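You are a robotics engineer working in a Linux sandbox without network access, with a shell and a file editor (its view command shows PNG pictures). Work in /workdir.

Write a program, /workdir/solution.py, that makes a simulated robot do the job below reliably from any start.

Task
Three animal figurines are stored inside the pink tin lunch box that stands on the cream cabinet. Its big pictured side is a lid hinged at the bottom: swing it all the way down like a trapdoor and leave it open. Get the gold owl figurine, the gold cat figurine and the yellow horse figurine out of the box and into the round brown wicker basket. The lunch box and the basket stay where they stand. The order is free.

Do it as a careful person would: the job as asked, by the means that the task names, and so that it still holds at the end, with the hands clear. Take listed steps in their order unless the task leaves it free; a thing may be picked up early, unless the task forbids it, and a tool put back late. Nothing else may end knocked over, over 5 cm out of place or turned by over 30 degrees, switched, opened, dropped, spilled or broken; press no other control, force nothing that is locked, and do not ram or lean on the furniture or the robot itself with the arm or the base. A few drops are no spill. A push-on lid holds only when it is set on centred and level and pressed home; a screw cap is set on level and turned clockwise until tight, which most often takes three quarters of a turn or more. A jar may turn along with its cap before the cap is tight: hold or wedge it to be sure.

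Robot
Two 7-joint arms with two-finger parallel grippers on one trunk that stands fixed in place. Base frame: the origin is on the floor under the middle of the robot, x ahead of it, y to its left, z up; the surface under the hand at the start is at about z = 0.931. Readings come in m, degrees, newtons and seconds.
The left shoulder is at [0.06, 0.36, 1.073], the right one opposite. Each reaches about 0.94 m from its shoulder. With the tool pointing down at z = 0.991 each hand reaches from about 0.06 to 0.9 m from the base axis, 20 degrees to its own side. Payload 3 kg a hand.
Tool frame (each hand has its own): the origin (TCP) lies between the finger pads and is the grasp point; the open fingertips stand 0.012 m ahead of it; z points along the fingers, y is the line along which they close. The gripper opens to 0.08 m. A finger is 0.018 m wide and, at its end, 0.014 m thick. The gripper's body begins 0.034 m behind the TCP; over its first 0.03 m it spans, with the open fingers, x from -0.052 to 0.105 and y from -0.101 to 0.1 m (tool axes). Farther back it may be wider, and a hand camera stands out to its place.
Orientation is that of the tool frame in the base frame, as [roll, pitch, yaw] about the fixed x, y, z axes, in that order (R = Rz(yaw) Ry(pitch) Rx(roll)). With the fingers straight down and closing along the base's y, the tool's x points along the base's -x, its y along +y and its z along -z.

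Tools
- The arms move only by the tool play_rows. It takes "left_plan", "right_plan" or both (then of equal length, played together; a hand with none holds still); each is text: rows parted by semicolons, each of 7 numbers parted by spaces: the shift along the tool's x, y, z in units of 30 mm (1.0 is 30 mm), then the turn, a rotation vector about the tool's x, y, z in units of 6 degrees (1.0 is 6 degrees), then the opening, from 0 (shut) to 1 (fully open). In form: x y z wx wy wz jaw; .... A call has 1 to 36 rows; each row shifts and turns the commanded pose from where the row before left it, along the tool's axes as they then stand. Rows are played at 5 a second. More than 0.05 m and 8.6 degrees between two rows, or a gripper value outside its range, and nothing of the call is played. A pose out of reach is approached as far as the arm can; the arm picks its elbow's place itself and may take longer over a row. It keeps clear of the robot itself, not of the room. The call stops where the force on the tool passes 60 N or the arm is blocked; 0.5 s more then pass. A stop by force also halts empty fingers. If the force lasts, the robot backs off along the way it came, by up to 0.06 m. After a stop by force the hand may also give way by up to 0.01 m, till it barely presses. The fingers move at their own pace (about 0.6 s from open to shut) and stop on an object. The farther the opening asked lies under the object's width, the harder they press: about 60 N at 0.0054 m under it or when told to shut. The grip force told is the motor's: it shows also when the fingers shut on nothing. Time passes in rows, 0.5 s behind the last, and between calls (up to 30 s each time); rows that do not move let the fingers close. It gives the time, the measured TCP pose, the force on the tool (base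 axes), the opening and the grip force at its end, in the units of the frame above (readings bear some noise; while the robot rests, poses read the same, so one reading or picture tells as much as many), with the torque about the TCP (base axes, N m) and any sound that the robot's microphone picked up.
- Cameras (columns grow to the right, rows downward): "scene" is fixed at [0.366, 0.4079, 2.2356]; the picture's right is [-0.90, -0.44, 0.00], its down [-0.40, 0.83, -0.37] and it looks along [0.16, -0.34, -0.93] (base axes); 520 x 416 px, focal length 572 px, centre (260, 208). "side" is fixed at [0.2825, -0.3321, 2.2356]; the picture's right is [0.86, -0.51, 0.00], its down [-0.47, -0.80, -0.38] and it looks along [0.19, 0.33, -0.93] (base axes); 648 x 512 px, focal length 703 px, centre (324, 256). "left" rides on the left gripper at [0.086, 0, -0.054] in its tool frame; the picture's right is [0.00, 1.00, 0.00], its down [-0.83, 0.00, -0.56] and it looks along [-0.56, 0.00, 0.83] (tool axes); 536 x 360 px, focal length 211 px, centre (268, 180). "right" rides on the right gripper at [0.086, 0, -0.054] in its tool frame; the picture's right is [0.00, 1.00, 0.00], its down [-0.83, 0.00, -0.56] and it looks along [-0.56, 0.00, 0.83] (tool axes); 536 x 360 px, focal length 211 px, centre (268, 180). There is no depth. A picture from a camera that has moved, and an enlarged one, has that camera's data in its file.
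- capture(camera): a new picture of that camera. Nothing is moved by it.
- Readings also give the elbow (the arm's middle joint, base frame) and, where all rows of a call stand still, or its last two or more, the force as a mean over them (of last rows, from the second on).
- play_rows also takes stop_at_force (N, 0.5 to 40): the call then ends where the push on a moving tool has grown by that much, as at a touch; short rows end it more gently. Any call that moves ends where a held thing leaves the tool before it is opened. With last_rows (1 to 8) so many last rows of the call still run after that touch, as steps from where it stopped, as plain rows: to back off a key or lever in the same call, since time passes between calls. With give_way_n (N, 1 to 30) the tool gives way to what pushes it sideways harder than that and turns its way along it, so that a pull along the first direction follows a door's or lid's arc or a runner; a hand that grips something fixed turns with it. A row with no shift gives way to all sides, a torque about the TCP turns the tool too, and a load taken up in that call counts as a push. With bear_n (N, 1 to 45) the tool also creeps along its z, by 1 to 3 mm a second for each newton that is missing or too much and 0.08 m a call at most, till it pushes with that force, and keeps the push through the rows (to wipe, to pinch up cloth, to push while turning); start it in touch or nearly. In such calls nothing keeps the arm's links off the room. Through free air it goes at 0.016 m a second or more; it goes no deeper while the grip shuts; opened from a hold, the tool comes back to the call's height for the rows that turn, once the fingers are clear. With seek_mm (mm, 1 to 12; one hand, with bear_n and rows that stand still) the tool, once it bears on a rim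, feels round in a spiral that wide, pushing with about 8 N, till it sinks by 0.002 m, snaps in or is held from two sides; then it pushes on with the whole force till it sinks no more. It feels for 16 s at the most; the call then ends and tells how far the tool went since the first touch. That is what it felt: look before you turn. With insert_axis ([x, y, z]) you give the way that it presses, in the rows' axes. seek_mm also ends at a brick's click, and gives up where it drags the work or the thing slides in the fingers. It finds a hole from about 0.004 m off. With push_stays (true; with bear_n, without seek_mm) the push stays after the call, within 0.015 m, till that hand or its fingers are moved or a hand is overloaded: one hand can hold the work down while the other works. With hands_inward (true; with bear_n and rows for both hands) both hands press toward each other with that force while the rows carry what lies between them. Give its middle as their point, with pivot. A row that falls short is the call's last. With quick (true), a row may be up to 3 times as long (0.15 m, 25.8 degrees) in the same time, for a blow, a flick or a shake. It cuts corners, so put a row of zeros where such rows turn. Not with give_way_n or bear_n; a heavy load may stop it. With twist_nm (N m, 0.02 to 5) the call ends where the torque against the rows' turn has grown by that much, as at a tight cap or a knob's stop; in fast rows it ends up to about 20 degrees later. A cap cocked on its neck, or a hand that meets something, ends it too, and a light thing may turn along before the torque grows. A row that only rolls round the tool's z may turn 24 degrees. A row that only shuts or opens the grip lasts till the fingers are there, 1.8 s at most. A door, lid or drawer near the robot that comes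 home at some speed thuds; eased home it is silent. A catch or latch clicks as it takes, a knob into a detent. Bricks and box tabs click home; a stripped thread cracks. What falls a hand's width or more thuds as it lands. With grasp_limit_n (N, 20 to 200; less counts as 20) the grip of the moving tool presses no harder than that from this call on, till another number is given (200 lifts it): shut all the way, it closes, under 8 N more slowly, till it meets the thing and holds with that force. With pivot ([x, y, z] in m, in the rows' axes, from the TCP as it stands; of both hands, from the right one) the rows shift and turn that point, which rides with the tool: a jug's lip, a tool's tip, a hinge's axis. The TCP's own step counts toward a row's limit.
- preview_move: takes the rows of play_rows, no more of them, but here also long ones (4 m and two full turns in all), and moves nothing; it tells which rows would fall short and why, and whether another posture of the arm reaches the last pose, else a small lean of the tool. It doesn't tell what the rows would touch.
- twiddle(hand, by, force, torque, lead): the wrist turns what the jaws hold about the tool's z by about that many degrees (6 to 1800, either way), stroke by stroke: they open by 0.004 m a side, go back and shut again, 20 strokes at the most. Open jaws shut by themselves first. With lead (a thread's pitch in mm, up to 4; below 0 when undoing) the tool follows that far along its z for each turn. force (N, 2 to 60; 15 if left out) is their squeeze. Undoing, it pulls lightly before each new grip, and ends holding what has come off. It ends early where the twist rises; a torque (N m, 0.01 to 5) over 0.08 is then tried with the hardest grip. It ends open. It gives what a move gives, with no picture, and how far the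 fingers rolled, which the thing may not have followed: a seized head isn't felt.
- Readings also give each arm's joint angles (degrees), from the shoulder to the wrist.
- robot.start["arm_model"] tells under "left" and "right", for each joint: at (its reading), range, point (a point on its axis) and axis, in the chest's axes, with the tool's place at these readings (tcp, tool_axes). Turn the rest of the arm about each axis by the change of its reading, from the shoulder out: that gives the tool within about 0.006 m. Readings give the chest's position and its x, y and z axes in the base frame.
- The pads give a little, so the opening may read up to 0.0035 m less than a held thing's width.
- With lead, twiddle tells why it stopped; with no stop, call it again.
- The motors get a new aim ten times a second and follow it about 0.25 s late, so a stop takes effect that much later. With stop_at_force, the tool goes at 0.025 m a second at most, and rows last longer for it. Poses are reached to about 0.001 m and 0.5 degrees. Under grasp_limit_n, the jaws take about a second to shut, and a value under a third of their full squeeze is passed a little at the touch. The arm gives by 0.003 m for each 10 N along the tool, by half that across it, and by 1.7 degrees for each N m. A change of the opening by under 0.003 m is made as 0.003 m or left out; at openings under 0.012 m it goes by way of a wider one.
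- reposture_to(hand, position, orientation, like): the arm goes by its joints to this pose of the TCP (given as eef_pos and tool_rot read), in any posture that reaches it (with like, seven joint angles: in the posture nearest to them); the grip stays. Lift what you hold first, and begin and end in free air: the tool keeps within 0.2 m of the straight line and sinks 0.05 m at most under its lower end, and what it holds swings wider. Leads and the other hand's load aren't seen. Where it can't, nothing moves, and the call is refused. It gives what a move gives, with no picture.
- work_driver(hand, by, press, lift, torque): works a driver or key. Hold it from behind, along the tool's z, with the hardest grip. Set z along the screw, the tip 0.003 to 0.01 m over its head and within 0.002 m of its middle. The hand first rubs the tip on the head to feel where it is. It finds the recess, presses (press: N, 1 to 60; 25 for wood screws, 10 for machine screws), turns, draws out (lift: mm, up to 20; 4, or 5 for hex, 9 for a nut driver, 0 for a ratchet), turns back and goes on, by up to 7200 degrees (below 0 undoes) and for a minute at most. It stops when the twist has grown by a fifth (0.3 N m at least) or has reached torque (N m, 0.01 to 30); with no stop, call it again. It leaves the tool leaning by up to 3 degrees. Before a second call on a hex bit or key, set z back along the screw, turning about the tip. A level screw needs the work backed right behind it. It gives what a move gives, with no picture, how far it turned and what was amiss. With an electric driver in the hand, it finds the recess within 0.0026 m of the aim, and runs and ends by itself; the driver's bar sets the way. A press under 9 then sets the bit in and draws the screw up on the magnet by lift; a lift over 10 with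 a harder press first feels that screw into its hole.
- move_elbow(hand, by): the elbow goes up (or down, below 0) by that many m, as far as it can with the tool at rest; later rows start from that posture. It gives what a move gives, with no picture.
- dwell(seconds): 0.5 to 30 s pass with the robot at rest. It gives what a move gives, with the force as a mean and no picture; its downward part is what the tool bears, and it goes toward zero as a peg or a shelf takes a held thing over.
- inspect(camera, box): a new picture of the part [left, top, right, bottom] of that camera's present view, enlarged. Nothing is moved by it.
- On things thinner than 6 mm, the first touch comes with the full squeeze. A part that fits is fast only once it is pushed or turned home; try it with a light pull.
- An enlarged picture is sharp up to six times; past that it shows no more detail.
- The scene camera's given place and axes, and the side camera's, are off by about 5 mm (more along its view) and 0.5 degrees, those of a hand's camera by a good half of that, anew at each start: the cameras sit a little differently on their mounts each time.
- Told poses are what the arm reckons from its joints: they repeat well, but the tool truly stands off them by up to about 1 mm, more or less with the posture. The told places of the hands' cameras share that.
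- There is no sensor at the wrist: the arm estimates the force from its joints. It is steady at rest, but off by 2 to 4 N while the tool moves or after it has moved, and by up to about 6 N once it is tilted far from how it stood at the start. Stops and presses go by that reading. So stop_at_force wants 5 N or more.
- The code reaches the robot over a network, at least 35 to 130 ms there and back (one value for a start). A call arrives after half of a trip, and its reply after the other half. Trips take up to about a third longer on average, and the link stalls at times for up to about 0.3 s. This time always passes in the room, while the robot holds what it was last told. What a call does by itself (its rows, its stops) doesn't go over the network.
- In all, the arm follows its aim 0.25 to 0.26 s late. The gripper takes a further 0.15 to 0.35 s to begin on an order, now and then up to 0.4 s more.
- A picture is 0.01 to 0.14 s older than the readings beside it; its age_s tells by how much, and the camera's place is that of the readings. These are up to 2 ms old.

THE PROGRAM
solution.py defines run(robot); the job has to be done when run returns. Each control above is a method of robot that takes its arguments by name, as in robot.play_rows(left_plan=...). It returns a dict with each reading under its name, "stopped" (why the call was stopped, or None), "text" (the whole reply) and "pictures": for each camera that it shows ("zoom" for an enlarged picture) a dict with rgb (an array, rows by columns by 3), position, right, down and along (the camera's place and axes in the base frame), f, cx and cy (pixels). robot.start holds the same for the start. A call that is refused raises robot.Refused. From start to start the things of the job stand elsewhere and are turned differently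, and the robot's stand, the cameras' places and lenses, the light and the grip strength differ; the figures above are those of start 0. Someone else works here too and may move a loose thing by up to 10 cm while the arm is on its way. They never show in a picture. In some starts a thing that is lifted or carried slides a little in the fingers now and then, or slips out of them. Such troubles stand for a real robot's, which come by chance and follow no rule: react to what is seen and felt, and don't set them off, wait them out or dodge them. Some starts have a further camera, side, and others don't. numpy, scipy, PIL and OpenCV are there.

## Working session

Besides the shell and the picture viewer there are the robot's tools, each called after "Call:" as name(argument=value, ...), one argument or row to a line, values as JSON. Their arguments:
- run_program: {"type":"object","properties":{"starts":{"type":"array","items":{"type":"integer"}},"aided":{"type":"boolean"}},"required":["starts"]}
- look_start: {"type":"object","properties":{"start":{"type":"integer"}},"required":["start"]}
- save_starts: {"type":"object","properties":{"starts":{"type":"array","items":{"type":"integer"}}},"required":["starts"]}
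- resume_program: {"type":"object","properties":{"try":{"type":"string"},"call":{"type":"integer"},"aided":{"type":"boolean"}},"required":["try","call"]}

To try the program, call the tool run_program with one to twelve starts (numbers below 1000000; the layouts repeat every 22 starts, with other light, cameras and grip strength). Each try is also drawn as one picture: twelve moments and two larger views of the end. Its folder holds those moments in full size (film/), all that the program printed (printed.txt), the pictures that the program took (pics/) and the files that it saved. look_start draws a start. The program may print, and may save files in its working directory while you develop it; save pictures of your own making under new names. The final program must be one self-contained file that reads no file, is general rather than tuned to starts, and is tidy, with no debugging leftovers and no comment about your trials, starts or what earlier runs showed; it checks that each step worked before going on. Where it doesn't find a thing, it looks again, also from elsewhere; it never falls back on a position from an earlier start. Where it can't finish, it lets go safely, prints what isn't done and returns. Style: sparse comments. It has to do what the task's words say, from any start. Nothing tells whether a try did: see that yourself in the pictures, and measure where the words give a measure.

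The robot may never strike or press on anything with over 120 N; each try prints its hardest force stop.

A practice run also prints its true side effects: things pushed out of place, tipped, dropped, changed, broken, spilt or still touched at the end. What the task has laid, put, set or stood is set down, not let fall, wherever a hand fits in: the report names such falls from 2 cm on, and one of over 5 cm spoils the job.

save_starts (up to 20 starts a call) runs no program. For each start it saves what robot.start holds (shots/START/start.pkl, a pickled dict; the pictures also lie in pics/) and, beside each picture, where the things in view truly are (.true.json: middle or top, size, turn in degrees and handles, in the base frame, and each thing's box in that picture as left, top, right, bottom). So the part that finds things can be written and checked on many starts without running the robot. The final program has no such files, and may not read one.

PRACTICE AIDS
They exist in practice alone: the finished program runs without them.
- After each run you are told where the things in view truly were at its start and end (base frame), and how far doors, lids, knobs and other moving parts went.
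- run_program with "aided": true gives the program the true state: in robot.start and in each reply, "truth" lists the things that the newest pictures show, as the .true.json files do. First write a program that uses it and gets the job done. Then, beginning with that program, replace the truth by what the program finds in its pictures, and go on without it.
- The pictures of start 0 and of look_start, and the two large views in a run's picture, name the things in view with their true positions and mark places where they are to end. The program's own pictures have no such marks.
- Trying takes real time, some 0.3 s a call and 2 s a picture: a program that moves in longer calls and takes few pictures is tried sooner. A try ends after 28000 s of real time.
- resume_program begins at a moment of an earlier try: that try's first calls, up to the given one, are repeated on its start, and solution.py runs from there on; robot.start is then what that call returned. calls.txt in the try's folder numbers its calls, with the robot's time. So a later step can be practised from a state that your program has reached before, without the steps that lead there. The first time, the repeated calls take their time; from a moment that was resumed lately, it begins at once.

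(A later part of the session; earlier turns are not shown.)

```bash
cd /workdir && cat dev/p5_plan.py
```

```text
# ---------------------------------------------------------------- planning the lid and the transfers

LIFTS = (0.026, 0.018, 0.01)


def lid_stroke(box, lean, aside, flip):
    """Tool poses and openings: into the gap behind the lid, then down with the lid resting on the near finger."""
    hinge = box.frame[:3, 3] + aside * box.frame[:3, 1]
    length = box.LID * box.scale

    def tool(tip, tilt):
        return aim(tip + TIP * box.up_lid(tilt), -box.up_lid(tilt), flip * box.frame[:3, 1])

    lid_edge = hinge + length * box.up_lid(box.angle) + 0.002 * box.up_lid(box.angle - 90)
    box_edge = hinge + box.scale * box.frame[:3, :3] @ (box.FRONT, 0, box.TOP)
    inward = box.up_lid(lean - 90)
    play = min(((box_edge - lid_edge) @ inward - FINGER) / 2, 0.008)
    opening = 0.022
    middle = lid_edge + (play - opening / 2) * inward
    poses = [tool(middle + back * box.up_lid(lean), lean) for back in (0.05, 0.008, -0.013)]
    openings = [opening] * 3
    # Half way down the hand stands still and the opening fingers lower the lid; this keeps the palm off the top.
    first, halfway, opened, last = np.clip(box.angle + np.array([8, 8, 18, 18]), (0, 35, 45, 82.5), 82.5)
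    stages = [(first, lean, opening, 0.016), (halfway, 40, opening, 0.016), (opened, 40, FULL_OPEN, 0.016),
              (opened, 40, FULL_OPEN, 0.016), (last, 35, FULL_OPEN, 0.012)]
    for before, after, count in zip(stages, stages[1:], (10, 10, 3, 14)):
        for angle, tilt, opening, depth in np.linspace(before, after, count):
            edge = hinge + length * box.up_lid(angle) - 0.002 * box.up_lid(angle - 90)
            poses.append(tool(edge - depth * box.up_lid(tilt) + opening / 2 * box.up_lid(tilt - 90), tilt))
            openings.append(opening)
    return poses, openings


def plan_lid(rig, room):
    """The lean, place and flip for the lid's stroke, the hand for it and the posture to begin in."""
    options = list(product((10, 18, 25), (0.04, -0.04, 0.075, -0.075), (1, -1)))
    paths = np.array([lid_stroke(room.box, *option)[0] for option in options])[:, [0, 2, 5, 9, 12, 22, 30, 35, 39]]
    bare = replace(room, with_lid=False)
    gaps = bare.clearance(paths[:, :-2], PALM).min(1)
    costs = 0.04 * np.array(options)[:, 0] + 5 * np.maximum(1 - gaps / 0.015, 0) ** 2
    index, hand, posture = rig.choose(bare, paths, costs)
    return options[index], hand, posture


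@dataclass
class Transfer:
    """One pick and place, as poses of the tool."""
    hand: str
    posture: np.ndarray
    ready: np.ndarray
    grasp: np.ndarray
    width: float
    opening: float
    cost: float
    lifted_posture: np.ndarray
    way: list = None
    goal: np.ndarray = None
    fall: float = 0.0
    basket: Basket = None  # where the basket stood when a goal in it was chosen


def backed_off(tools, by=0.06):
    return shifted(tools, -by * tools[..., :3, 2])


def grasp_poses(figure, from_above):
    """Tool poses that grip the upright figurine, each with the width there and a cost."""
    axes = figure.frame[:3, :3]
    for grip in figure.shape.grips:
        point = figure.frame[:3, 3] + figure.scale * axes @ grip.point
        if from_above:
            step, leans, shorts = 15.0, range(-30, 31, 10), (0.004, 0.007)
        else:
            step, leans, shorts = 7.5, (*range(-85, -39, 5), *range(40, 86, 5)), (0.001, 0.005)
        closings = heading(np.arange(0, 180, step)) if grip.across is None else [axes @ grip.across]
        for closing, sign, lean, short in product(closings, (1, -1), leans, shorts):
            y = sign * closing
            z = turn(y, lean) @ unit(y * y[2] - UP)
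            yield aim(point - short * z, z, np.cross(y, z)), grip.width * figure.scale, grip.cost + 150 * short


def plain_grasps(room, figure, from_above):
    """Grasps of an upright figurine at which the hand fits in, as arrays: tool poses, widths, openings and costs."""
    tools, widths, costs = map(np.array, zip(*grasp_poses(figure, from_above)))
    others = room.without(figure.name)
    ways = np.stack([backed_off(tools, by) for by in (0, 0.015, 0.035, 0.06)], 1)
    palm = np.minimum(others.clearance(ways, PALM).min(1),
                      (room.shelf_distance(to_world(ways, PALM[:, :3])) - PALM[:, 3]).min((1, 2)) / 2.5)
    openings, best = np.zeros(len(tools)), np.full(len(tools), -1.0)
    for width, play in product(set(widths), (0.002, 0.003, 0.004, 0.006, 0.010)):
        some = np.flatnonzero((widths == width) & (palm > 0.002))
        fingers = others.clearance(ways[some, :3], finger_balls(width + 2 * play)).min(1, initial=1)
        better = np.minimum(fingers, play) > best[some]
        best[some[better]], openings[some[better]] = np.minimum(fingers, play)[better], width + 2 * play
    costs = costs + 4 * np.maximum(1 - palm / 0.012, 0) ** 2 + 4 * np.maximum(1 - best / 0.007, 0) ** 2
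    keep = [i for i in np.argsort(costs) if best[i] > 0]
    return tools[keep], widths[keep], openings[keep], costs[keep]


def pinch(figure, tools, depth):
    """Centres the tools on what lies between their fingers. A grip costs more the less it holds, and if the
    figurine can't hang down from it by the given depth."""
    seen = np.linalg.inv(tools) @ figure.frame
    points = to_world(seen, figure.shape.skin * figure.scale).astype(np.float32)
    x, y, z = np.moveaxis(points, -1, 0)
    sides = np.array([y, -y]) - ((np.abs(x) > 0.009) | (z > TIP - 0.002))
    reach = sides - 0.6 * np.maximum(-0.007 - z, 0)
    weights = np.exp(np.maximum(reach - reach.max(-1, keepdims=True), -0.02) / 0.001)
    weights /= weights.sum(-1, keepdims=True)
    touches = np.einsum("snp,npi->sni", weights, points)
    normals = np.einsum("nij,snj->sni", seen[:, :3, :3], weights @ figure.shape.normals)
    normals /= np.maximum(norm(normals), 0.8)[..., None]
    line = unit(touches[0] - touches[1] + 0.002 * EY)
    high, low = reach.max(-1)
    middle = (high - low) / 2
    openings = 2 * (sides.max(-1) - [middle, -middle]).max(0) + 0.009
    costs = (12 * (3 - line[:, 1] - ((normals[0] - normals[1]) * line).sum(-1))
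             + 300 * np.maximum(np.abs(touches[..., ::2]) - 0.004, 0).sum((0, 2))
             + 25 * norm((figure.middle - tools[:, :3, 3])[:, :2])
             + 150 * np.maximum(depth - (0.85 * z + 0.5 * np.abs(x)).max(-1), 0)
             + 1000 * np.maximum(-0.031 - (z + (np.abs(x) > 0.025)).min(-1), 0)
             + 1000 * np.maximum(openings - FULL_OPEN, 0) + 99 * (high + low < 0.005))
    return shifted(tools, middle[:, None] * tools[:, :3, 1]), high + low, np.clip(openings, 0, FULL_OPEN), costs


def bred_grasps(room, figure, depth, random):
    """Grasps of any kind, bred from random ones, for a figurine that lies or stands in a corner."""
    def rated(tools):
        tools, widths, openings, costs = pinch(figure, tools, depth)
        ways = np.stack([shifted(tools, 0.01 * UP), *(backed_off(tools, by) for by in (0, 0.02, 0.05))], 1)
        opened = hand[:, :3] + openings[:, None, None, None] / 2 * np.outer(sides, EY)
        gaps = others.distance(to_world(ways, opened)) - hand[:, 3]
        least = gaps.min((1, 2))
        costs += 4 * np.maximum(1 - least / 0.008, 0) + 60 * np.maximum(0.001 - gaps, 0).sum((1, 2))
        return [tools, widths, openings, costs, least]

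    others, count = room.without(figure.name), 3000
    hand = np.vstack([PALM, finger_balls(0)])
    sides = np.sign(hand[:, 1]) * (np.arange(len(hand)) >= len(PALM))
    yaws = random.uniform(-1, 1, count) * (70 if room.box.holds(figure) else 180)
    axes = (room.box.frame[:3, :3] @ turn(UP, yaws) @ turn(EY, random.uniform(90, 180, count))
            @ turn(UP, random.normal(0, 12, count) + random.choice((0, 180), count)))
    best = rated(pose(random.choice(figure.balls()[:, :3], count), axes))
    for count, step in zip(np.geomspace(500, 150, 24).astype(int), np.geomspace(1, 0.2, 24)):
        order = np.argsort(best[3])[:count]
        best = [column[order] for column in best]
        for _ in range(2):
            tried = rated(best[0] @ pose(random.normal(0, 0.003 * step, (count, 3)),
                                         turn(random.normal(0, 7 * step, (count, 3)), 1)))
            better = tried[3] < best[3]
            for column, new in zip(best, tried):
                column[better] = new[better]
    keep = [i for i in np.argsort(best[3]) if best[4][i] > -0.004 and best[3][i] < 16]
    return [column[keep] for column in best[:4]]


def reachable_grasps(rig, room, grasps):
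    """The best grasps for each hand and each lean of the tool."""
    tools, widths, openings, costs = (column[:300] for column in grasps)
    if not len(tools):
        return []
    paths = np.stack([backed_off(tools), tools, shifted(tools, 0.015 * UP)], 1)
    kinds = np.round(np.column_stack([tools[:, 2, 0] * 10, tools[:, 2, 3] * 500]))
    found = []
    for hand in HANDS:
        first, last, cost = rig.best_postures(room, hand, paths)
        cost, taken = cost + costs, []
        for i in np.argsort(cost)[:np.isfinite(cost).sum()]:
            if taken.count(tuple(kinds[i])) < 2:
                taken.append(tuple(kinds[i]))
                found.append(Transfer(hand, first[i], paths[i, 0], tools[i], widths[i], openings[i], cost[i], last[i]))
    return sorted(found, key=lambda transfer: transfer.cost)


def in_hand(figure, tool):
    balls = figure.balls()
    return np.column_stack([to_local(tool, balls[:, :3]), balls[:, 3]])


def resting(tools, load, level):
    """The tool poses raised or lowered so that the load just touches the level."""
    lowest = (to_world(tools, load[:, :3])[..., 2] - load[:, 3]).min(-1)
    return shifted(tools, np.multiply.outer(level - lowest, UP))


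def basket_spots(room, figure, anywhere):
    """Places on the basket's floor, with costs: near the wall and close up, to leave room for the rest."""
    basket = room.basket
    ring = (basket.TAPER * basket.radius - basket.WALL - 0.03) * heading(np.arange(0, 360, 20.0))
    spots = basket.foot + np.vstack([ring, 1.17 * ring, 0.5 * ring[::2], np.zeros(3)])
    costs = np.repeat((0, 0.5, 1.5, 2), (18, 18, 9, 1))
    inside = [other.balls() for other in room.without(figure.name).figures.values() if basket.holds(other)]
    if inside:
        gap = balls_distance(spots * (1, 1, 0), np.vstack(inside) * (1, 1, 0, 1)) - figure.shape.foot_radius
        costs += 150 * np.maximum(0.008 - gap, 0) + 100 * np.maximum(gap - 0.01, 0) * (len(inside) == 1)
    keep = np.flatnonzero(costs < costs.min() + (3 if anywhere else 0.45))
    keep = keep[::1 + len(keep) // (20 if anywhere else 8)]
    return spots[keep], costs[keep]


def basket_goals(rig, room, figure, transfer, spots, spot_costs):
    """Ways to end the transfer in the basket, with the figurine as low and as upright as the hand allows."""
    basket, others = room.basket, room.without(figure.name)
    load = in_hand(figure, transfer.grasp)
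    hand = np.vstack([PALM + (0, 0, 0, 0.003), finger_balls(transfer.width + 0.012) + (0, 0, 0, 0.001), load])
    grasp, middle = transfer.grasp[:3, :3], to_local(transfer.grasp, figure.middle)
    axis = grasp.T @ figure.frame[:3, 2]
    plumb = aim(np.zeros(3), -UP, np.cross(UP, grasp[:, 1]))[:3, :3]
    tilted = [grasp] if figure.upright else plumb @ turn(EY, np.array([-32, -16, 0, 16, 32]))
    options = list(product(tilted, range(-160, 161, 20), range(len(spots))))
    options = [options[i] for i in rig.random.permutation(len(options))[:400]]
    axes = turn(UP, [yaw for _, yaw, _ in options]) @ np.array([axes for axes, _, _ in options])
    tools = resting(pose(spots[[spot for _, _, spot in options]] - axes @ middle, axes), load,
                    basket.foot[2] + basket.FLOOR)
    costs = np.array([spot_costs[spot] + 0.004 * abs(yaw) for _, yaw, spot in options]) + 1 - axes[:, 2] @ axis
    found, waiting = [], np.flatnonzero(rig.arms[transfer.hand].within_reach(tools))
    outside = replace(others, basket=None, figures={}).clearance(tools[waiting], PALM, floors=False)
    costs[waiting] += 3 * np.maximum(1 - outside / 0.02, 0) ** 2
    waiting = waiting[outside > 0.005]
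    for fall in (0, 0.003, 0.006, 0.009, 0.012, 0.016, 0.022, 0.03, 0.038):
        raised = shifted(tools[waiting], fall * UP)
        fits = Room(room.table, basket=basket).clearance(raised, hand, floors=False) > 0
        fits[fits] = others.clearance(raised[fits], hand, floors=False) > 0
        found += [replace(transfer, goal=goal, fall=fall, basket=basket, cost=transfer.cost + cost + 250 * fall)
                  for goal, cost in zip(raised[fits], costs[waiting[fits]])]
        waiting = waiting[~fits]
        if len(found) > 30:
            break
    return found


def ways_to_basket(room, figure, transfer):
    """Corner points of the carry: straight across, round the box's corner, or over the box."""
    load = in_hand(figure, transfer.grasp)
    ends = np.array([transfer.grasp, transfer.goal])
    up, over = resting(ends, load, room.basket.foot[2] + room.basket.height + 0.02)
    start, end = to_local(room.box.frame, ends[:, :3, 3])
    corner = between(up, over, 2)[0]
    corner[:2, 3] = to_world(room.box.frame, np.array([(min(start[0], -0.13), end[1], 0)]))[0, :2]
    high = resting(ends, load, room.table + 0.235)
    return [([up, between(up, over, 2)[0], over], 0.0), ([up, corner, over], 0.3), ([*high, over], 1.5)]


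def best_carry(rig, room, figure, transfers):
    """The cheapest of the transfers whose way is clear for load, hand and arm."""
    others, best = room.without(figure.name), None
    transfers = sorted(transfers, key=lambda transfer: transfer.cost)
    for first in range(0, len(transfers), 90):
        if best and best.cost < transfers[first].cost + 0.7:
            break
        for hand in HANDS:
            batch, paths = [], []
            for transfer in transfers[first:first + 90]:
                if transfer.hand != hand:
                    continue
                corners = [transfer.grasp, *transfer.way, transfer.goal]
                path = np.array([step for a, b in zip(corners, corners[1:]) for step in between(a, b, 10)])
                load = in_hand(figure, transfer.grasp)
                palm, gaps = (others.clearance(path, balls, floors=False) for balls in (PALM, load))
                if palm.min() > min(palm[0] - 0.002, 0.001) and gaps.min() > min(gaps[0], 0) - 0.001:
                    tight = 4 * max(1 - np.minimum(palm, gaps)[-31:-10].min() / 0.028, 0) ** 2
                    batch.append(replace(transfer, cost=transfer.cost + tight))
                    paths.append(path[1::2])
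            if batch:
                starts = np.array([transfer.lifted_posture for transfer in batch])
                costs = rig.track(others, hand, starts, np.array(paths))[2] + [transfer.cost for transfer in batch]
                if costs.min() < (best.cost if best else np.inf):
                    best = replace(batch[costs.argmin()], cost=costs.min())
    return best


def plan_to_basket(rig, room, figure, grasps, anywhere):
    spots = basket_spots(room, figure, anywhere)
    goals = [goal for transfer in grasps for goal in basket_goals(rig, room, figure, transfer, *spots)]
    goals = sorted(goals, key=lambda transfer: transfer.cost)[:300]
    return best_carry(rig, room, figure, [replace(goal, way=way, cost=goal.cost + cost)
                                          for goal in goals for way, cost in ways_to_basket(room, figure, goal)])


def plan_to_lid(rig, room, figure, grasps):
    """Draws the figurine out onto the open lid, where it can be gripped from above."""
    box, options = room.box, []
    side = np.sign(to_local(box.frame, room.basket.foot)[1])
    inward = to_local(box.frame, figure.balls()[:, :3])[:, 0].max()
    outward = -np.clip(inward + 0.027, 0, 0.13) * box.frame[:3, 0]
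    # A foot that touches the lid's edge would take the box along, so it is swung inward before the lift.
    swing = turn(box.frame[:3, 1], -5 * (figure.upright and box.holds(figure) and inward < 0.055))
    spots = ((0.125, 0.045, 0), (0.125, 0, 0.3), (0.10, 0.045, 0.8), (0.125, -0.045, 1))
    for transfer, (out, aside, cost), yaw, lift in product(grasps[:16], spots, (0, -20, 20), LIFTS):
        spot = to_world(box.lid_frame(), box.scale * np.array([(0.002, side * aside, out)]))[0]
        grasp, axes = transfer.grasp, turn(UP, yaw) @ transfer.grasp[:3, :3]
        goal = resting(pose(spot - axes @ to_local(grasp, figure.middle), axes), in_hand(figure, grasp), spot[2])
        swung = pose(grasp[:3, 3] + 0.003 * UP, swing @ grasp[:3, :3])
        way = [swung, shifted(swung, (lift - 0.003) * UP), shifted(grasp, max(lift, 0.016) * UP + outward),
               shifted(goal, 0.02 * UP)]
        options.append(replace(transfer, way=way, goal=goal, cost=transfer.cost + cost + 0.01 * abs(yaw) - 60 * lift))
    return best_carry(rig, room, figure, options)


def plan_transfer(rig, room, figure, bold):
    """Into the basket if the hand can get low enough there with it, else to a better place on the lid."""
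    direct, staged, inside = None, None, room.box.holds(figure)
    if not inside:
        grasps = (reachable_grasps(rig, room, plain_grasps(room, figure, True)) if figure.upright else
                  reachable_grasps(rig, room, bred_grasps(room, figure, room.basket.height - 0.03, rig.random))[:24])
        for anywhere in (False, True):
            direct = plan_to_basket(rig, room, figure, grasps, anywhere) or direct
            if direct and direct.fall < (0.017 if anywhere else 0.01):
                return direct
        if direct and (bold or norm(figure.middle - room.box.point(-0.12, 0, 0.03)) < 0.06):
            return direct
    if figure.upright:
        staged = plan_to_lid(rig, room, figure, reachable_grasps(rig, room, plain_grasps(room, figure, False)))
    if not staged and (bold or not inside):
        staged = plan_to_lid(rig, room, figure, reachable_grasps(rig, room, bred_grasps(room, figure, 0, rig.random)))
    if not (staged or direct):
        raise Stuck(f"no way found to take the {figure.name}")
    return staged or direct


def plan_onward(rig, room, figure, transfer):
    """A new way into the basket for a figurine that is already held."""
    held = replace(transfer, grasp=rig.tool(transfer.hand), lifted_posture=rig.joints(transfer.hand))
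    onward = plan_to_basket(rig, room, figure, [held], True)
    if not onward:
        raise Trouble("the basket can't be reached with this grip")
    return onward


def plan_retreat(room, tool, opening):
    """Two steps up or back, whichever leaves the hand more room."""
    balls, ways = np.vstack([PALM, finger_balls(opening)]), []
    for first in (shifted(tool, 0.055 * UP), backed_off(tool, 0.055)):
        for second in (shifted(first, 0.04 * UP), backed_off(first, 0.04)):
            gaps = room.clearance(np.array(between(tool, first, 6) + between(first, second, 3)), balls)
            ways.append((np.minimum(gaps, 0.01).sum(), [first, second]))
    return max(ways, key=SCORE)[1]


def plan_views(rig, room, mount, target, radius, elevation):
    """A hand and two postures in which its camera sees the surroundings of the target from different sides."""
    cameras, costs = [], []
    bearings = np.arange(90, 270, 15) + rig.random.uniform(0, 15)
    distance = np.clip(2.3 * radius, 0.23, 0.34)
    for bearing, height, farther, roll in product(bearings, (25, 38, 52, 68), (0, 0.04), (0, 180)):
        away = room.box.frame[:3, :3] @ turn(UP, bearing) @ turn(EY, -height)
        camera = aim(target + (distance + farther) * away[:, 0], -away[:, 0], turn(away[:, 0], roll) @ -away[:, 1])
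        cameras.append(camera @ pose(np.zeros(3), turn(EX, -8)))
        costs.append(0.02 * abs(height - elevation) + 0.005 * abs(bearing - 180) + 5 * farther)
    tools = np.array(cameras) @ np.linalg.inv(mount)
    eyes = np.array(cameras)[:, :3, 3]
    keep = ((room.clearance(tools, HAND_OUTLINE) > 0.035)
            & (room.shelf_distance(np.linspace(eyes, target, 8)[:-1]).min(0) > 0.02))
    tools, eyes, costs = tools[keep], eyes[keep], np.array(costs)[keep]
    marks = np.vstack([target, target + 0.6 * radius * heading(np.arange(0, 360, 45.0))])
    shown = replace(room, figures={}).shows(np.repeat(eyes, len(marks), 0), np.tile(marks, (len(eyes), 1)))
    costs -= 4 * shown.reshape(len(eyes), -1).mean(1)
    apart = np.degrees(norm(unit(eyes - target)[:, None] - unit(eyes - target)))
    offers = [(np.inf, None, None)]
    for hand in HANDS if len(tools) else ():
        q, _, cost = rig.best_postures(room, hand, tools[:, None], 6)
        cost += costs + 0.5 * rig.parked(hand)
        pairs = cost[:, None] + cost + 0.15 * np.maximum(42 - apart, 0) + 0.004 * norm(q[:, None] - q)
        pair = q[list(np.unravel_index(pairs.argmin(), pairs.shape))]
        offers.append((pairs.min(), hand, pair[np.argsort(norm(pair - rig.joints(hand)))]))
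    cost, hand, postures = min(offers, key=SCORE)
    if not np.isfinite(cost):
        raise Trouble("no clear place to look from")
    return hand, postures
```

```bash
cd /workdir && cat dev/p1_geometry.py dev/p2_arm.py dev/p3_room.py
```

```text
"""Open the lunch box and move its three figurines into the basket."""
from dataclasses import dataclass, field, replace
from functools import partial
from itertools import product
from operator import attrgetter, itemgetter

import cv2
import numpy as np
from scipy import ndimage
from scipy.linalg import block_diag
from scipy.spatial.transform import Rotation

EX, EY, UP = np.eye(3)
HANDS = ("left", "right")
FULL_OPEN = 0.08
TIP = 0.012
FINGER = 0.014
PARKED = np.array([-20.0, -63, 0, 143, 0, 100, -20])
ROUGH_TOP = 0.93
SCORE = itemgetter(0)


class Trouble(Exception):
    """A step didn't work."""


class Stuck(Trouble):
    """Something else is better done first."""


class Astray(Trouble):
    """The box or the basket has to be found anew."""


# ---------------------------------------------------------------- geometry

def norm(v):
    return np.sqrt(np.einsum("...i,...i", v, v))


def unit(v):
    return v / norm(v)[..., None]


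def heading(degrees):
    a = np.radians(degrees)
    return np.stack([np.cos(a), np.sin(a), np.zeros_like(a)], -1)


def turn(axis, degrees):
    return Rotation.from_rotvec(np.multiply.outer(degrees, axis), degrees=True).as_matrix()


def pose(place, axes=np.eye(3)):
    out = np.zeros(np.broadcast_shapes(np.shape(place)[:-1], axes.shape[:-2]) + (4, 4))
    out[..., :3, :3], out[..., :3, 3], out[..., 3, 3] = axes, place, 1
    return out


def aim(place, z, x):
    z = unit(z)
    x = unit(x - z * (x @ z))
    return pose(place, np.column_stack([x, np.cross(z, x), z]))


def shifted(frame, by):
    return pose(frame[..., :3, 3] + by, frame[..., :3, :3])


def to_world(frame, points):
    return points @ np.swapaxes(frame[..., :3, :3], -1, -2) + frame[..., None, :3, 3]


def to_local(frame, points):
    return (points - frame[:3, 3]) @ frame[:3, :3]


def twist(a, b):
    """Rotation vector in degrees that leads from frame a to frame b, in a's axes."""
    return Rotation.from_matrix(a[:3, :3].T @ b[:3, :3]).as_rotvec(degrees=True)


def between(a, b, count):
    share = np.arange(1, count + 1) / count
    places = a[:3, 3] + np.outer(share, b[:3, 3] - a[:3, 3])
    return list(pose(places, a[:3, :3] @ turn(twist(a, b), share)))


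def row_of_balls(a, b, radius, count):
    return np.column_stack([np.linspace(a, b, count), np.full(count, radius)])


def block_distance(points, low, high):
    over = np.maximum(np.asarray(low) - points, points - np.asarray(high))
    deepest = np.maximum(np.maximum(over[..., 0], over[..., 1]), over[..., 2])
    return np.where(deepest > 0, norm(np.maximum(over, 0)), deepest)


def balls_distance(points, balls):
    gap = np.full(points.shape[:-1], np.inf)
    for ball in balls:
        gap = np.minimum(gap, norm(points - ball[:3]) - ball[3])
    return gap


def ring_strokes(middle, radius, count):
    """Strokes are pairs of points close together; they stand for bits of an edge."""
    return middle + radius * heading(np.linspace(0, 360, count, endpoint=False)[:, None] + (0, 0.5))


def line_strokes(a, b, count):
    share = (np.arange(count) + 0.5)[:, None, None] / count + np.array([[0], [0.001]])
    return a + share * (b - a)


def block_strokes(low, high, eye, counts):
    """Strokes along a block's edges, and how many of the two faces at each are turned to the eye."""
    bounds, strokes, facing = np.array([low, high]), [], []
    for axis, i, j in product(range(3), (0, 1), (0, 1)):
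        sides = np.roll([[0, i, j], [1, i, j]], axis, 1)
        ends = bounds[sides, range(3)]
        strokes.append(line_strokes(*ends, counts[axis]))
        facing += [np.delete((eye > ends[0]) == sides[0], axis).sum()] * counts[axis]
    return np.vstack(strokes), np.array(facing)


# ---------------------------------------------------------------- the robot's shape and kinematics

PALM = np.vstack(
    [row_of_balls((x, -0.092, -0.043), (x, 0.092, -0.043), 0.009, 19) for x in (-0.012, 0.012)]
    + [row_of_balls((0, -0.08, -0.058), (0, 0.08, -0.058), 0.024, 9),
       row_of_balls((0, -0.075, -0.085), (0, 0.075, -0.085), 0.031, 6),
       row_of_balls((0, -0.075, -0.125), (0, 0.075, -0.125), 0.03, 4),
       row_of_balls((0, 0, -0.115), (0, 0, -0.15), 0.047, 2),
       row_of_balls((0.04, 0, -0.092), (0.07, 0, -0.077), 0.011, 3),
       [(0.092, 0, -0.065, 0.022)]]
    + [row_of_balls((-0.043, y, -0.051), (-0.043, y, -0.078), 0.011, 3) for y in (-0.009, 0.009)])
HAND_OUTLINE = np.vstack([
    row_of_balls((0, -0.08, -0.06), (0, 0.08, -0.06), 0.033, 6),
    row_of_balls((0, -0.07, -0.115), (0, 0.07, -0.115), 0.04, 2),
    row_of_balls((0, -0.045, -0.006), (0, 0.045, -0.006), 0.021, 4),
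    [(0, 0, -0.125, 0.052), (0.092, 0, -0.065, 0.024), (-0.035, 0, -0.064, 0.03)]])


def finger_balls(opening):
    one = np.vstack(
        [row_of_balls((x, 0.007, 0.005), (x, 0.007, -0.005), 0.007, 3) for x in (-0.003, 0.003)]
        + [row_of_balls((x, 0.012, -0.013), (x, 0.021, -0.031), 0.006, 4) for x in (-0.004, 0.004)]
        + [row_of_balls((x, 0.003, 0.009), (x, 0.011, 0.009), 0.003, 2) for x in (-0.006, 0.006)])
    one[:, 1] += opening / 2
    return np.vstack([one, one * (1, -1, 1, 1)])


@dataclass
class Fingers:
    """The edges of the pads and fingers as the hand's own camera sees them."""
    tool: np.ndarray
    opening: float
    CORNERS = np.array([(9, 1, 7.9), (9, 9.4, 8), (9, 8.9, -6.6), (-9, 8.6, -6.8), (-9, 1, -6.7),
                        (9, 17.3, -9.8), (9, 28.3, -25.5)]) / 1000

    def changed(self, by):
        return Fingers(self.tool, self.opening + by[0])

    def outline(self, _eye):
        corners = self.CORNERS + self.opening / 2 * EY
        one = np.vstack([line_strokes(corners[i], corners[i + 1], 6) for i in (0, 1, 2, 3, 5)])
        return to_world(self.tool, np.vstack([one, one * (1, -1, 1)])), np.ones(2 * len(one), bool)


class Arm:
    """Kinematics of one arm, for many postures (rows of joint angles in degrees) at once."""

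    def __init__(self, hand, start):
        model = start["arm_model"][hand]
        chest = pose(start["chest position"], np.array(start["chest axes"]).T)
        self.zero = np.array(model["at"])
        self.low, self.high = np.array(model["range"]).T
        self.points = to_world(chest, np.array(model["point"]))
        self.axes = unit(np.array(model["axis"]) @ chest[:3, :3].T)
        x, _, z = np.array(model["tool_axes"])
        self.tool = chest @ aim(model["tcp"], z, x)
        self.shoulder = self.points[0]
        self.side = np.sign(self.shoulder[1])
        self.links = self.link_balls()
        self.radii = np.concatenate([balls[:, 3] for _, balls in self.links])
        self.stock = np.random.default_rng(1).uniform((-70, -70, -100, 30, -160, -25, self.low[6]),
                                                      (110, 85, 100, 168, 160, 150, self.high[6]), (80000, 7))
        tools = self.tool_at(self.stock)
        useful = (tools[:, 0, 3] > 0.1) & (np.abs(tools[:, 2, 3] - self.shoulder[2] - 0.1) < 0.35)
        self.stock, self.keys = self.stock[useful], self.key(tools[useful])

    @staticmethod
    def key(tools):
        return np.hstack([tools[:, :3, 3], 0.25 * tools[:, :3, 2], 0.12 * tools[:, :3, 0]])

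    def guesses(self, goals, count):
        """For each goal, stock postures that bring the tool near it."""
        apart = (self.keys ** 2).sum(1) - 2 * self.key(goals) @ self.keys.T
        return self.stock[np.argpartition(apart, count, axis=1)[:, :count]]

    def within_reach(self, tools):
        z = tools[..., :3, 2]
        wrist = tools[..., :3, 3] - 0.207 * z - self.shoulder
        along = (wrist * z).sum(-1)
        return np.hypot(along, norm(wrist - along[..., None] * z) - 0.088) < 0.715

    def link_balls(self):
        shoulder, _, upper, elbow, wrist, _, _ = self.points
        along = self.axes[4] * np.sign(self.axes[4] @ (wrist - elbow))
        bulge = -self.side * self.axes[5]
        tcp, z = self.tool[:3, 3], self.tool[:3, 2]
        hand = np.column_stack([to_world(self.tool, HAND_OUTLINE[:, :3]), HAND_OUTLINE[:, 3]])
        return [
            (2, row_of_balls(shoulder, upper, 0.07, 4)),
            (3, row_of_balls(elbow - 0.055 * self.axes[3], elbow + 0.055 * self.axes[3], 0.065, 2)),
            (4, row_of_balls(wrist - 0.33 * along, wrist - 0.21 * along, 0.06, 3)),
            (4, row_of_balls(wrist - 0.17 * along + 0.04 * bulge, wrist - 0.07 * along + 0.08 * bulge, 0.047, 3)),
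            (4, row_of_balls(wrist, wrist + 0.08 * bulge, 0.055, 3)),
            (5, row_of_balls(tcp - 0.17 * z, tcp - 0.25 * z, 0.049, 3)),
            (6, hand)]

    def chain(self, q):
        frames, frame = [], np.eye(4)
        for axis, point, angle in zip(self.axes, self.points, np.radians(q - self.zero).T):
            cross = np.cross(np.eye(3), axis)
            rotation = (np.eye(3) + np.multiply.outer(np.sin(angle), cross)
                        + np.multiply.outer(1 - np.cos(angle), cross @ cross))
            frame = frame @ pose(point - rotation @ point, rotation)
            frames.append(frame)
        return frames

    def tool_at(self, q):
        return self.chain(q)[-1] @ self.tool

    def centres(self, q):
        frames = self.chain(q)
        return np.concatenate([to_world(frames[i], balls[:, :3]) for i, balls in self.links], -2)

    def solve(self, q, goals, rounds):
        """Damped least squares from the postures q; also tells which of them arrived."""
        for _ in range(rounds):
            frames = self.chain(q)
            tool = frames[-1] @ self.tool
            spin = Rotation.from_matrix(goals[:, :3, :3] @ np.swapaxes(tool[:, :3, :3], 1, 2)).as_rotvec()
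            error = np.hstack([goals[:, :3, 3] - tool[:, :3, 3], 0.3 * spin])
            jacobian = np.empty((len(q), 7, 6))
            for i, frame in enumerate(frames):
                axis = frame[:, :3, :3] @ self.axes[i]
                lever = tool[:, :3, 3] - frame[:, :3, :3] @ self.points[i] - frame[:, :3, 3]
                jacobian[:, i] = np.hstack([np.cross(axis, lever), 0.3 * axis])
            damping = (1e-5 + 0.1 * norm(error) ** 2)[:, None, None] * np.eye(6)
            weights = np.linalg.solve(np.swapaxes(jacobian, 1, 2) @ jacobian + damping, error[..., None])
            q = np.clip(q + np.degrees(jacobian @ weights)[..., 0], self.low + 4, self.high - 4)
        return q, norm(error) < 0.001

    def strain(self, q):
        """Grows near joint limits, at full stretch and with a low elbow."""
        margin = np.minimum(q - self.low, self.high - q) / (70, 25, 70, 25, 25, 25, 25)
        elbow = to_world(self.chain(q)[2], self.points[3:4])[:, 0, 2] - self.shoulder[2]
        return ((np.maximum(1 - margin, 0) ** 2) @ (6, 1, 6, 1, 1, 1, 1) + 2 * np.maximum((55 - q[:, 3]) / 25, 0) ** 2
                + 4 * np.maximum(0.18 - elbow, 0))


# ---------------------------------------------------------------- the things of the job

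@dataclass
class Grip:
    point: tuple
    width: float
    across: tuple = None  # closing direction; None for a round part
    cost: float = 0.0


@dataclass
class Shape:
    """A figurine at nominal size: a round foot and ellipsoids (middle, half axes, pitch); it faces +x."""
    foot_radius: float
    foot_height: float
    parts: list
    grips: list

    def __post_init__(self):
        half = self.foot_height / 2
        rim = heading(np.arange(0, 360, 30.0)) * (self.foot_radius - half) + half * UP
        balls = [np.column_stack([rim, np.full(len(rim), half)])]
        for middle, size, pitch in self.parts:
            longest, radius = np.argmax(size), np.sort(size)[1]
            reach = turn(EY, pitch)[:, longest] * (size[longest] - radius) * 0.8
            count = 1 if size[longest] < 1.2 * radius else 2 if size[longest] < 2.5 * radius else 3
            balls.append(row_of_balls(middle - reach * (count > 1), middle + reach, radius, count))
        self.balls = np.vstack(balls)
        self.middles = np.array([middle for middle, _, _ in self.parts])
        self.stretches = np.array([turn(EY, pitch) * size for _, size, pitch in self.parts])
        self.shrinks = np.linalg.inv(self.stretches)
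        counts = [int(4 + 550 * size.sum()) for _, size, _ in self.parts]
        self.owners = np.repeat(np.arange(len(counts)), counts)
        self.circles = np.vstack([ring_strokes(0, 1, count) for count in counts])
        self.skin, self.normals = self.surface()

    def surface(self):
        """Points spread over the surface, and the normals there; ears and eyes give no hold and have none."""
        points, normals = [], []
        for (middle, size, _), stretch, shrink in zip(self.parts, self.stretches, self.shrinks):
            height = np.linspace(-1, 1, int(1.7e5 * size.sum() ** 2))[:, None]
            globe = heading(137.5 * np.arange(len(height))) * np.sqrt(1 - height ** 2) + height * UP
            points.append(middle + globe @ stretch.T)
            normals.append(unit(globe @ shrink) * (size.max() > 0.008))
        outward = heading(np.arange(0, 360, 8.0))
        for height, inset in product((0, self.foot_height), (0, 0.001, 0.004, 0.007)):
            points.append(outward * (self.foot_radius - inset) + height * UP)
            normals.append(np.tile(UP if height else -UP, (len(outward), 1)) if inset else outward)
        return np.vstack(points), np.vstack(normals)

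    def outline(self, eye):
        """Strokes round each part and round the foot, and which of them lie on the silhouette."""
        eyes = np.einsum("pij,pj->pi", self.shrinks, eye - self.middles)
        near = 1 / norm(eyes)[:, None] ** 2
        side = unit(np.cross(eyes, (0.1, 0.2, 1))) * np.sqrt(np.maximum(1 - near, 0.01))
        centres, firsts, seconds = np.einsum("pij,kpj->kpi", self.stretches,
                                             [eyes * near, side, np.cross(unit(eyes), side)])[:, self.owners, None]
        body = (self.middles[self.owners, None] + centres
                + self.circles[..., :1] * firsts + self.circles[..., 1:2] * seconds)
        rings = [ring_strokes(self.foot_height * UP, self.foot_radius, 32),
                 ring_strokes(0, self.foot_radius, 32)[:, ::-1]]
        strokes = np.vstack([body, *rings])
        rays = unit((strokes[:, 0] - eye) @ np.swapaxes(self.shrinks, 1, 2))
        covered = (norm(eyes)[:, None] ** 2 - np.einsum("pni,pi->pn", rays, eyes) ** 2 < 0.98).any(0)
        wall = rings[1][:, 1] @ eye > self.foot_radius ** 2
        rims = np.concatenate([wall != (eye[2] > self.foot_height), wall != (eye[2] < 0)])
        flipped = len(body) + np.flatnonzero(np.tile(wall, 2))
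        strokes[flipped] = strokes[flipped, ::-1]
        return strokes, np.append(np.ones(len(body), bool), rims) & ~covered


def parts(*rows):
    """Ellipsoids given in mm; one on the left side stands for a pair."""
    return [(np.array([x, side, z]) / 1000, np.array(size) / 1000, pitch)
            for (x, y, z), size, pitch in rows for side in sorted({y, -abs(y)})]


SHAPES = {
    "horse": Shape(0.0207, 0.006,
                   parts(((0.5, 0, 41.5), (23.5, 8.7, 9), 0), ((16.5, 0, 58), (9, 5, 16), 28),
                         ((31, 0, 70), (13, 4.5, 6), 21), ((21, 3.5, 78), (1.8, 1.4, 4), 0),
                         ((16.3, 5.4, 23), (2.7, 3, 17), 0), ((-15, 5.4, 23), (2.7, 3, 17), 0),
                         ((-22, 0, 36.5), (2.6, 2, 11), 0), ((0, 0, 47.5), (6, 8.7, 4.3), 0)),
                   [Grip((0.021, 0, 0.063), 0.011, EY), Grip((0.005, 0, 0.043), 0.017, EY),
                    Grip((0, 0, 0.042), 0.048, EX, 2)]),
    "cat": Shape(0.0232, 0.0075,
                 parts(((-2, 0, 31.7), (18.7, 17.3, 26), 0), ((5.6, 0, 67.5), (13.5, 14.5, 13), 0),
                       ((5, 9, 83), (3, 3.3, 7.7), 0), ((15.7, 7, 21), (4.4, 3.7, 14.4), 0),
                       ((-17.5, -13, 30), (2.7, 2.5, 20), 0)),
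                 [Grip((0.0056, 0, 0.0665), 0.029), Grip((-0.002, 0, 0.033), 0.035)]),
    "owl": Shape(0.0203, 0.0075,
                 parts(((0, 0, 32), (17, 18.7, 25.4), 0), ((1.3, 0, 63.5), (14.8, 16.7, 14), 0),
                       ((0.6, 12.5, 78), (2.3, 2.5, 6.5), 0), ((14, 8, 65), (2.7, 5.7, 6.3), 0)),
                 [Grip((0.0013, 0, 0.0635), 0.0335), Grip((0, 0, 0.032), 0.037)]),
}


@dataclass
class Figure:
    name: str
    frame: np.ndarray
    scale: float = 1.0

    @property
    def shape(self):
        return SHAPES[self.name]

    @property
    def middle(self):
        return self.frame[:3, 3] + 0.036 * self.scale * self.frame[:3, 2]

    @property
    def upright(self):
        return self.frame[2, 2] > 0.95

    def balls(self):
        balls = self.shape.balls * self.scale
        return np.column_stack([to_world(self.frame, balls[:, :3]), balls[:, 3]])

    def shifted(self, by):
        return Figure(self.name, shifted(self.frame, by), self.scale)

    def changed(self, by):
        axes = turn(by[3:6], 1) @ self.frame[:3, :3]
        place = self.middle + by[:3] - 0.036 * self.scale * axes[:, 2]
        return Figure(self.name, pose(place, axes), self.scale + by[6])

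    def outline(self, eye):
        strokes, shown = self.shape.outline(to_local(self.frame, eye) / self.scale)
        return to_world(self.frame, strokes * self.scale), shown


@dataclass
class Box:
    """Its frame lies in the middle of the hinge, x into the box, z up. Sizes are nominal, times scale."""
    frame: np.ndarray
    scale: float
    angle: float
    HALF, FRONT, BACK, TOP, LID, WALL, HINGE = 0.1065, 0.0032, 0.0873, 0.1706, 0.1706, 0.0013, 0.005

    def up_lid(self, angle):
        return self.frame[:3, :3] @ turn(EY, -angle) @ UP

    def lid_frame(self):
        return self.frame @ pose(np.zeros(3), turn(EY, -self.angle))

    def point(self, *local):
        return self.frame[:3, 3] + self.frame[:3, :3] @ local

    def inland(self, points):
        """How far the points lie inside the ground plan of the box and its open lid."""
        x, y, _ = np.moveaxis(to_local(self.frame, points) / self.scale, -1, 0)
        return np.minimum.reduce([x + self.LID, self.BACK - x, self.HALF - np.abs(y)])

    def holds(self, figure):
        return self.inland(figure.middle) > 0 and to_local(self.frame, figure.middle)[0] > -0.025

    def distance(self, points):
        local = to_local(self.frame, points) / self.scale
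        low, high = np.array([(self.FRONT, -self.HALF, -self.HINGE), (self.BACK, self.HALF, self.TOP)])
        hollow = block_distance(local, low + (-1, 0.002, 0.002), high - 0.002)
        walls = np.maximum(block_distance(local, low, high), -hollow)
        walls = np.where(hollow < 0, np.hypot(hollow, np.maximum(self.FRONT - local[..., 0], 0)), walls)
        handle = block_distance(local, (0.04, -0.048, self.TOP), (0.05, 0.048, self.TOP + 0.029))
        return np.minimum(walls, handle) * self.scale

    def lid_distance(self, points):
        local = to_local(self.lid_frame(), points) / self.scale
        return block_distance(local, (-0.002, -self.HALF, 0), (0.002, self.HALF, self.LID)) * self.scale

    def changed(self, by):
        frame = pose(self.frame[:3, 3] + by[:3], turn(UP, by[3]) @ self.frame[:3, :3])
        return Box(frame, self.scale + by[4], self.angle + by[5])

    def outline(self, eye):
        """Strokes along the edges, and which of them can show from the eye."""
        body, facing = block_strokes((self.FRONT, -self.HALF, -self.HINGE), (self.BACK, self.HALF, self.TOP),
                                     to_local(self.frame, eye) / self.scale, (7, 14, 12))
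        near_rim = (body[:, 0, 0] == self.FRONT) & (facing == 2)
        body[near_rim] = np.clip(body[near_rim], (0, self.WALL - self.HALF, -1),
                                 (1, self.HALF - self.WALL, self.TOP - self.WALL))
        shown = (facing > 0) & (body[:, 0, 2] > 0)
        lid, facing = block_strokes((-self.WALL, -self.HALF, 0), (self.WALL, self.HALF, self.LID),
                                    to_local(self.lid_frame(), eye) / self.scale, (0, 14, 12))
        return (np.vstack([to_world(self.frame, body * self.scale), to_world(self.lid_frame(), lid * self.scale)]),
                np.append(shown, (facing == 1) & (lid[:, 0, 2] > 0)))


@dataclass
class Basket:
    foot: np.ndarray
    radius: float
    height: float
    TAPER, FLOOR, WALL = 0.81, 0.005, 0.004

    def holds(self, figure):
        offset = figure.middle - self.foot
        return norm(offset[:2]) < 0.8 * self.radius and offset[2] < self.height

    def distance(self, points):
        local = points - self.foot
        flat = np.stack([norm(local[..., :2]), local[..., 2]], -1)
        half = self.WALL / 2
        base = np.array([self.TAPER * self.radius - half, 0])
        wall = np.array([self.radius - half, self.height - half]) - base
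        share = np.clip((flat - base) @ wall / (wall @ wall), 0, 1)
        return norm(flat - base - share[..., None] * wall) - half

    def changed(self, by):
        return Basket(self.foot + (*by[:2], 0), self.radius + by[2], self.height + by[3])

    def outline(self, eye):
        """The outer edge of the far rim, the inner edge of the near one, and the wall's outline."""
        top, away = self.foot + self.height * UP, eye - self.foot
        level = self.radius * (self.TAPER + (1 - self.TAPER) * away[2] / self.height)
        grazing = np.degrees(np.arccos(min(level / norm(away[:2]), 1)))
        bearing = np.degrees(np.arctan2(away[1], away[0]))
        rings = [ring_strokes(top, self.radius, 48), ring_strokes(top, self.radius - self.WALL, 48),
                 ring_strokes(self.foot, self.TAPER * self.radius, 48)]
        near = np.abs((np.arange(48) * 7.5 - bearing + 180) % 360 - 180) < grazing
        sides = [line_strokes(self.foot + self.TAPER * self.radius * side, top + self.radius * side, 6)
                 for side in heading(bearing + np.array([-grazing, grazing]))]
        return np.vstack(rings + sides), np.concatenate([~near, near, near, np.full(12, grazing > 25)])


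@dataclass
class Room:
    """What the arms have to keep clear of. The shelf fills x > 0, y > 0 of its frame."""
    table: float
    box: Box = None
    basket: Basket = None
    shelf: np.ndarray = None
    figures: dict = field(default_factory=dict)
    top: np.ndarray = None  # a frame on the cabinet's top
    edges: tuple = None  # its front, back and right edge in that frame
    with_lid: bool = True

    def without(self, name):
        return replace(self, figures={key: figure for key, figure in self.figures.items() if key != name})

    def with_thing(self, thing):
        if isinstance(thing, Figure):
            return self.without(thing.name)
        return replace(self, box=thing) if isinstance(thing, Box) else replace(self, basket=None)

    def move_box(self, box):
        """Figurines go along with a clear shift; a slight one is taken as a better measurement."""
        for name, figure in self.figures.items():
            if self.box.inland(figure.middle) > 0 and norm(box.frame[:3, 3] - self.box.frame[:3, 3]) > 0.012:
                self.figures[name] = replace(figure, frame=box.frame @ np.linalg.inv(self.box.frame) @ figure.frame)
        self.box, self.table = box, box.frame[2, 3] - Box.HINGE

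    def move_basket(self, basket):
        for name, figure in self.figures.items():
            if self.basket.holds(figure):
                self.figures[name] = figure.shifted(basket.foot - self.basket.foot)
        self.basket = basket

    def shelf_distance(self, points):
        if self.shelf is None:
            return np.full(points.shape[:-1], np.inf)
        return block_distance(to_local(self.shelf, points), (0, 0, -3), (3, 3, 3))

    def distance(self, points, floors=True):
        flat = points.reshape(-1, 3)
        gap = self.shelf_distance(flat)
        if floors:
            gap = np.minimum(gap, flat[:, 2] - self.table)
        things = [(f.middle, 0.15, lambda p, balls=f.balls(): balls_distance(p, balls)) for f in self.figures.values()]
        if self.box:
            things.append((self.box.frame[:3, 3], 0.36, self.box.distance))
            if self.with_lid and floors:
                things.append((self.box.frame[:3, 3], 0.34, self.box.lid_distance))
        if self.basket:
            things.append((self.basket.foot, 0.26, self.basket.distance))
        for middle, reach, distance in things:
            near = norm(flat - middle) < reach
            gap[near] = np.minimum(gap[near], distance(flat[near]))
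        return gap.reshape(points.shape[:-1])

    def level(self, points):
        """Height of what a thing at each of the points would rest on."""
        x = to_local(self.box.frame, points)[..., 0]
        on_tin = np.where(x > 0, 0.002, Box.HINGE + 0.001 - x * np.cos(np.radians(self.box.angle)))
        in_basket = norm((points - self.basket.foot)[..., :2]) < self.basket.radius
        return self.table + np.where(in_basket, Basket.FLOOR, on_tin * (self.box.inland(points) > 0))

    def inland(self, points):
        """How far the points lie inside the edges of the cabinet's top, or of the open lid."""
        x, y, _ = np.moveaxis(to_local(self.top, points), -1, 0)
        front, back, right = self.edges
        return np.maximum(np.minimum.reduce([x - front, back - x, y - right]), self.box.inland(points))

    def shows(self, eye, points):
        """Which of the points aren't hidden from the eye."""
        way, gone, free = unit(eye - points), np.full(len(points), 0.005), np.ones(len(points), bool)
        things = replace(self, table=-1.0, shelf=None)
        for _ in range(24):
            gap = things.distance(points + np.minimum(gone, norm(eye - points))[:, None] * way)
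            free &= gap > 0.0004
            gone += np.maximum(gap, 0.0025)
        return free

    def clearance(self, tools, balls, floors=True):
        return (self.distance(to_world(tools, balls[:, :3]), floors) - balls[:, 3]).min(-1)
```

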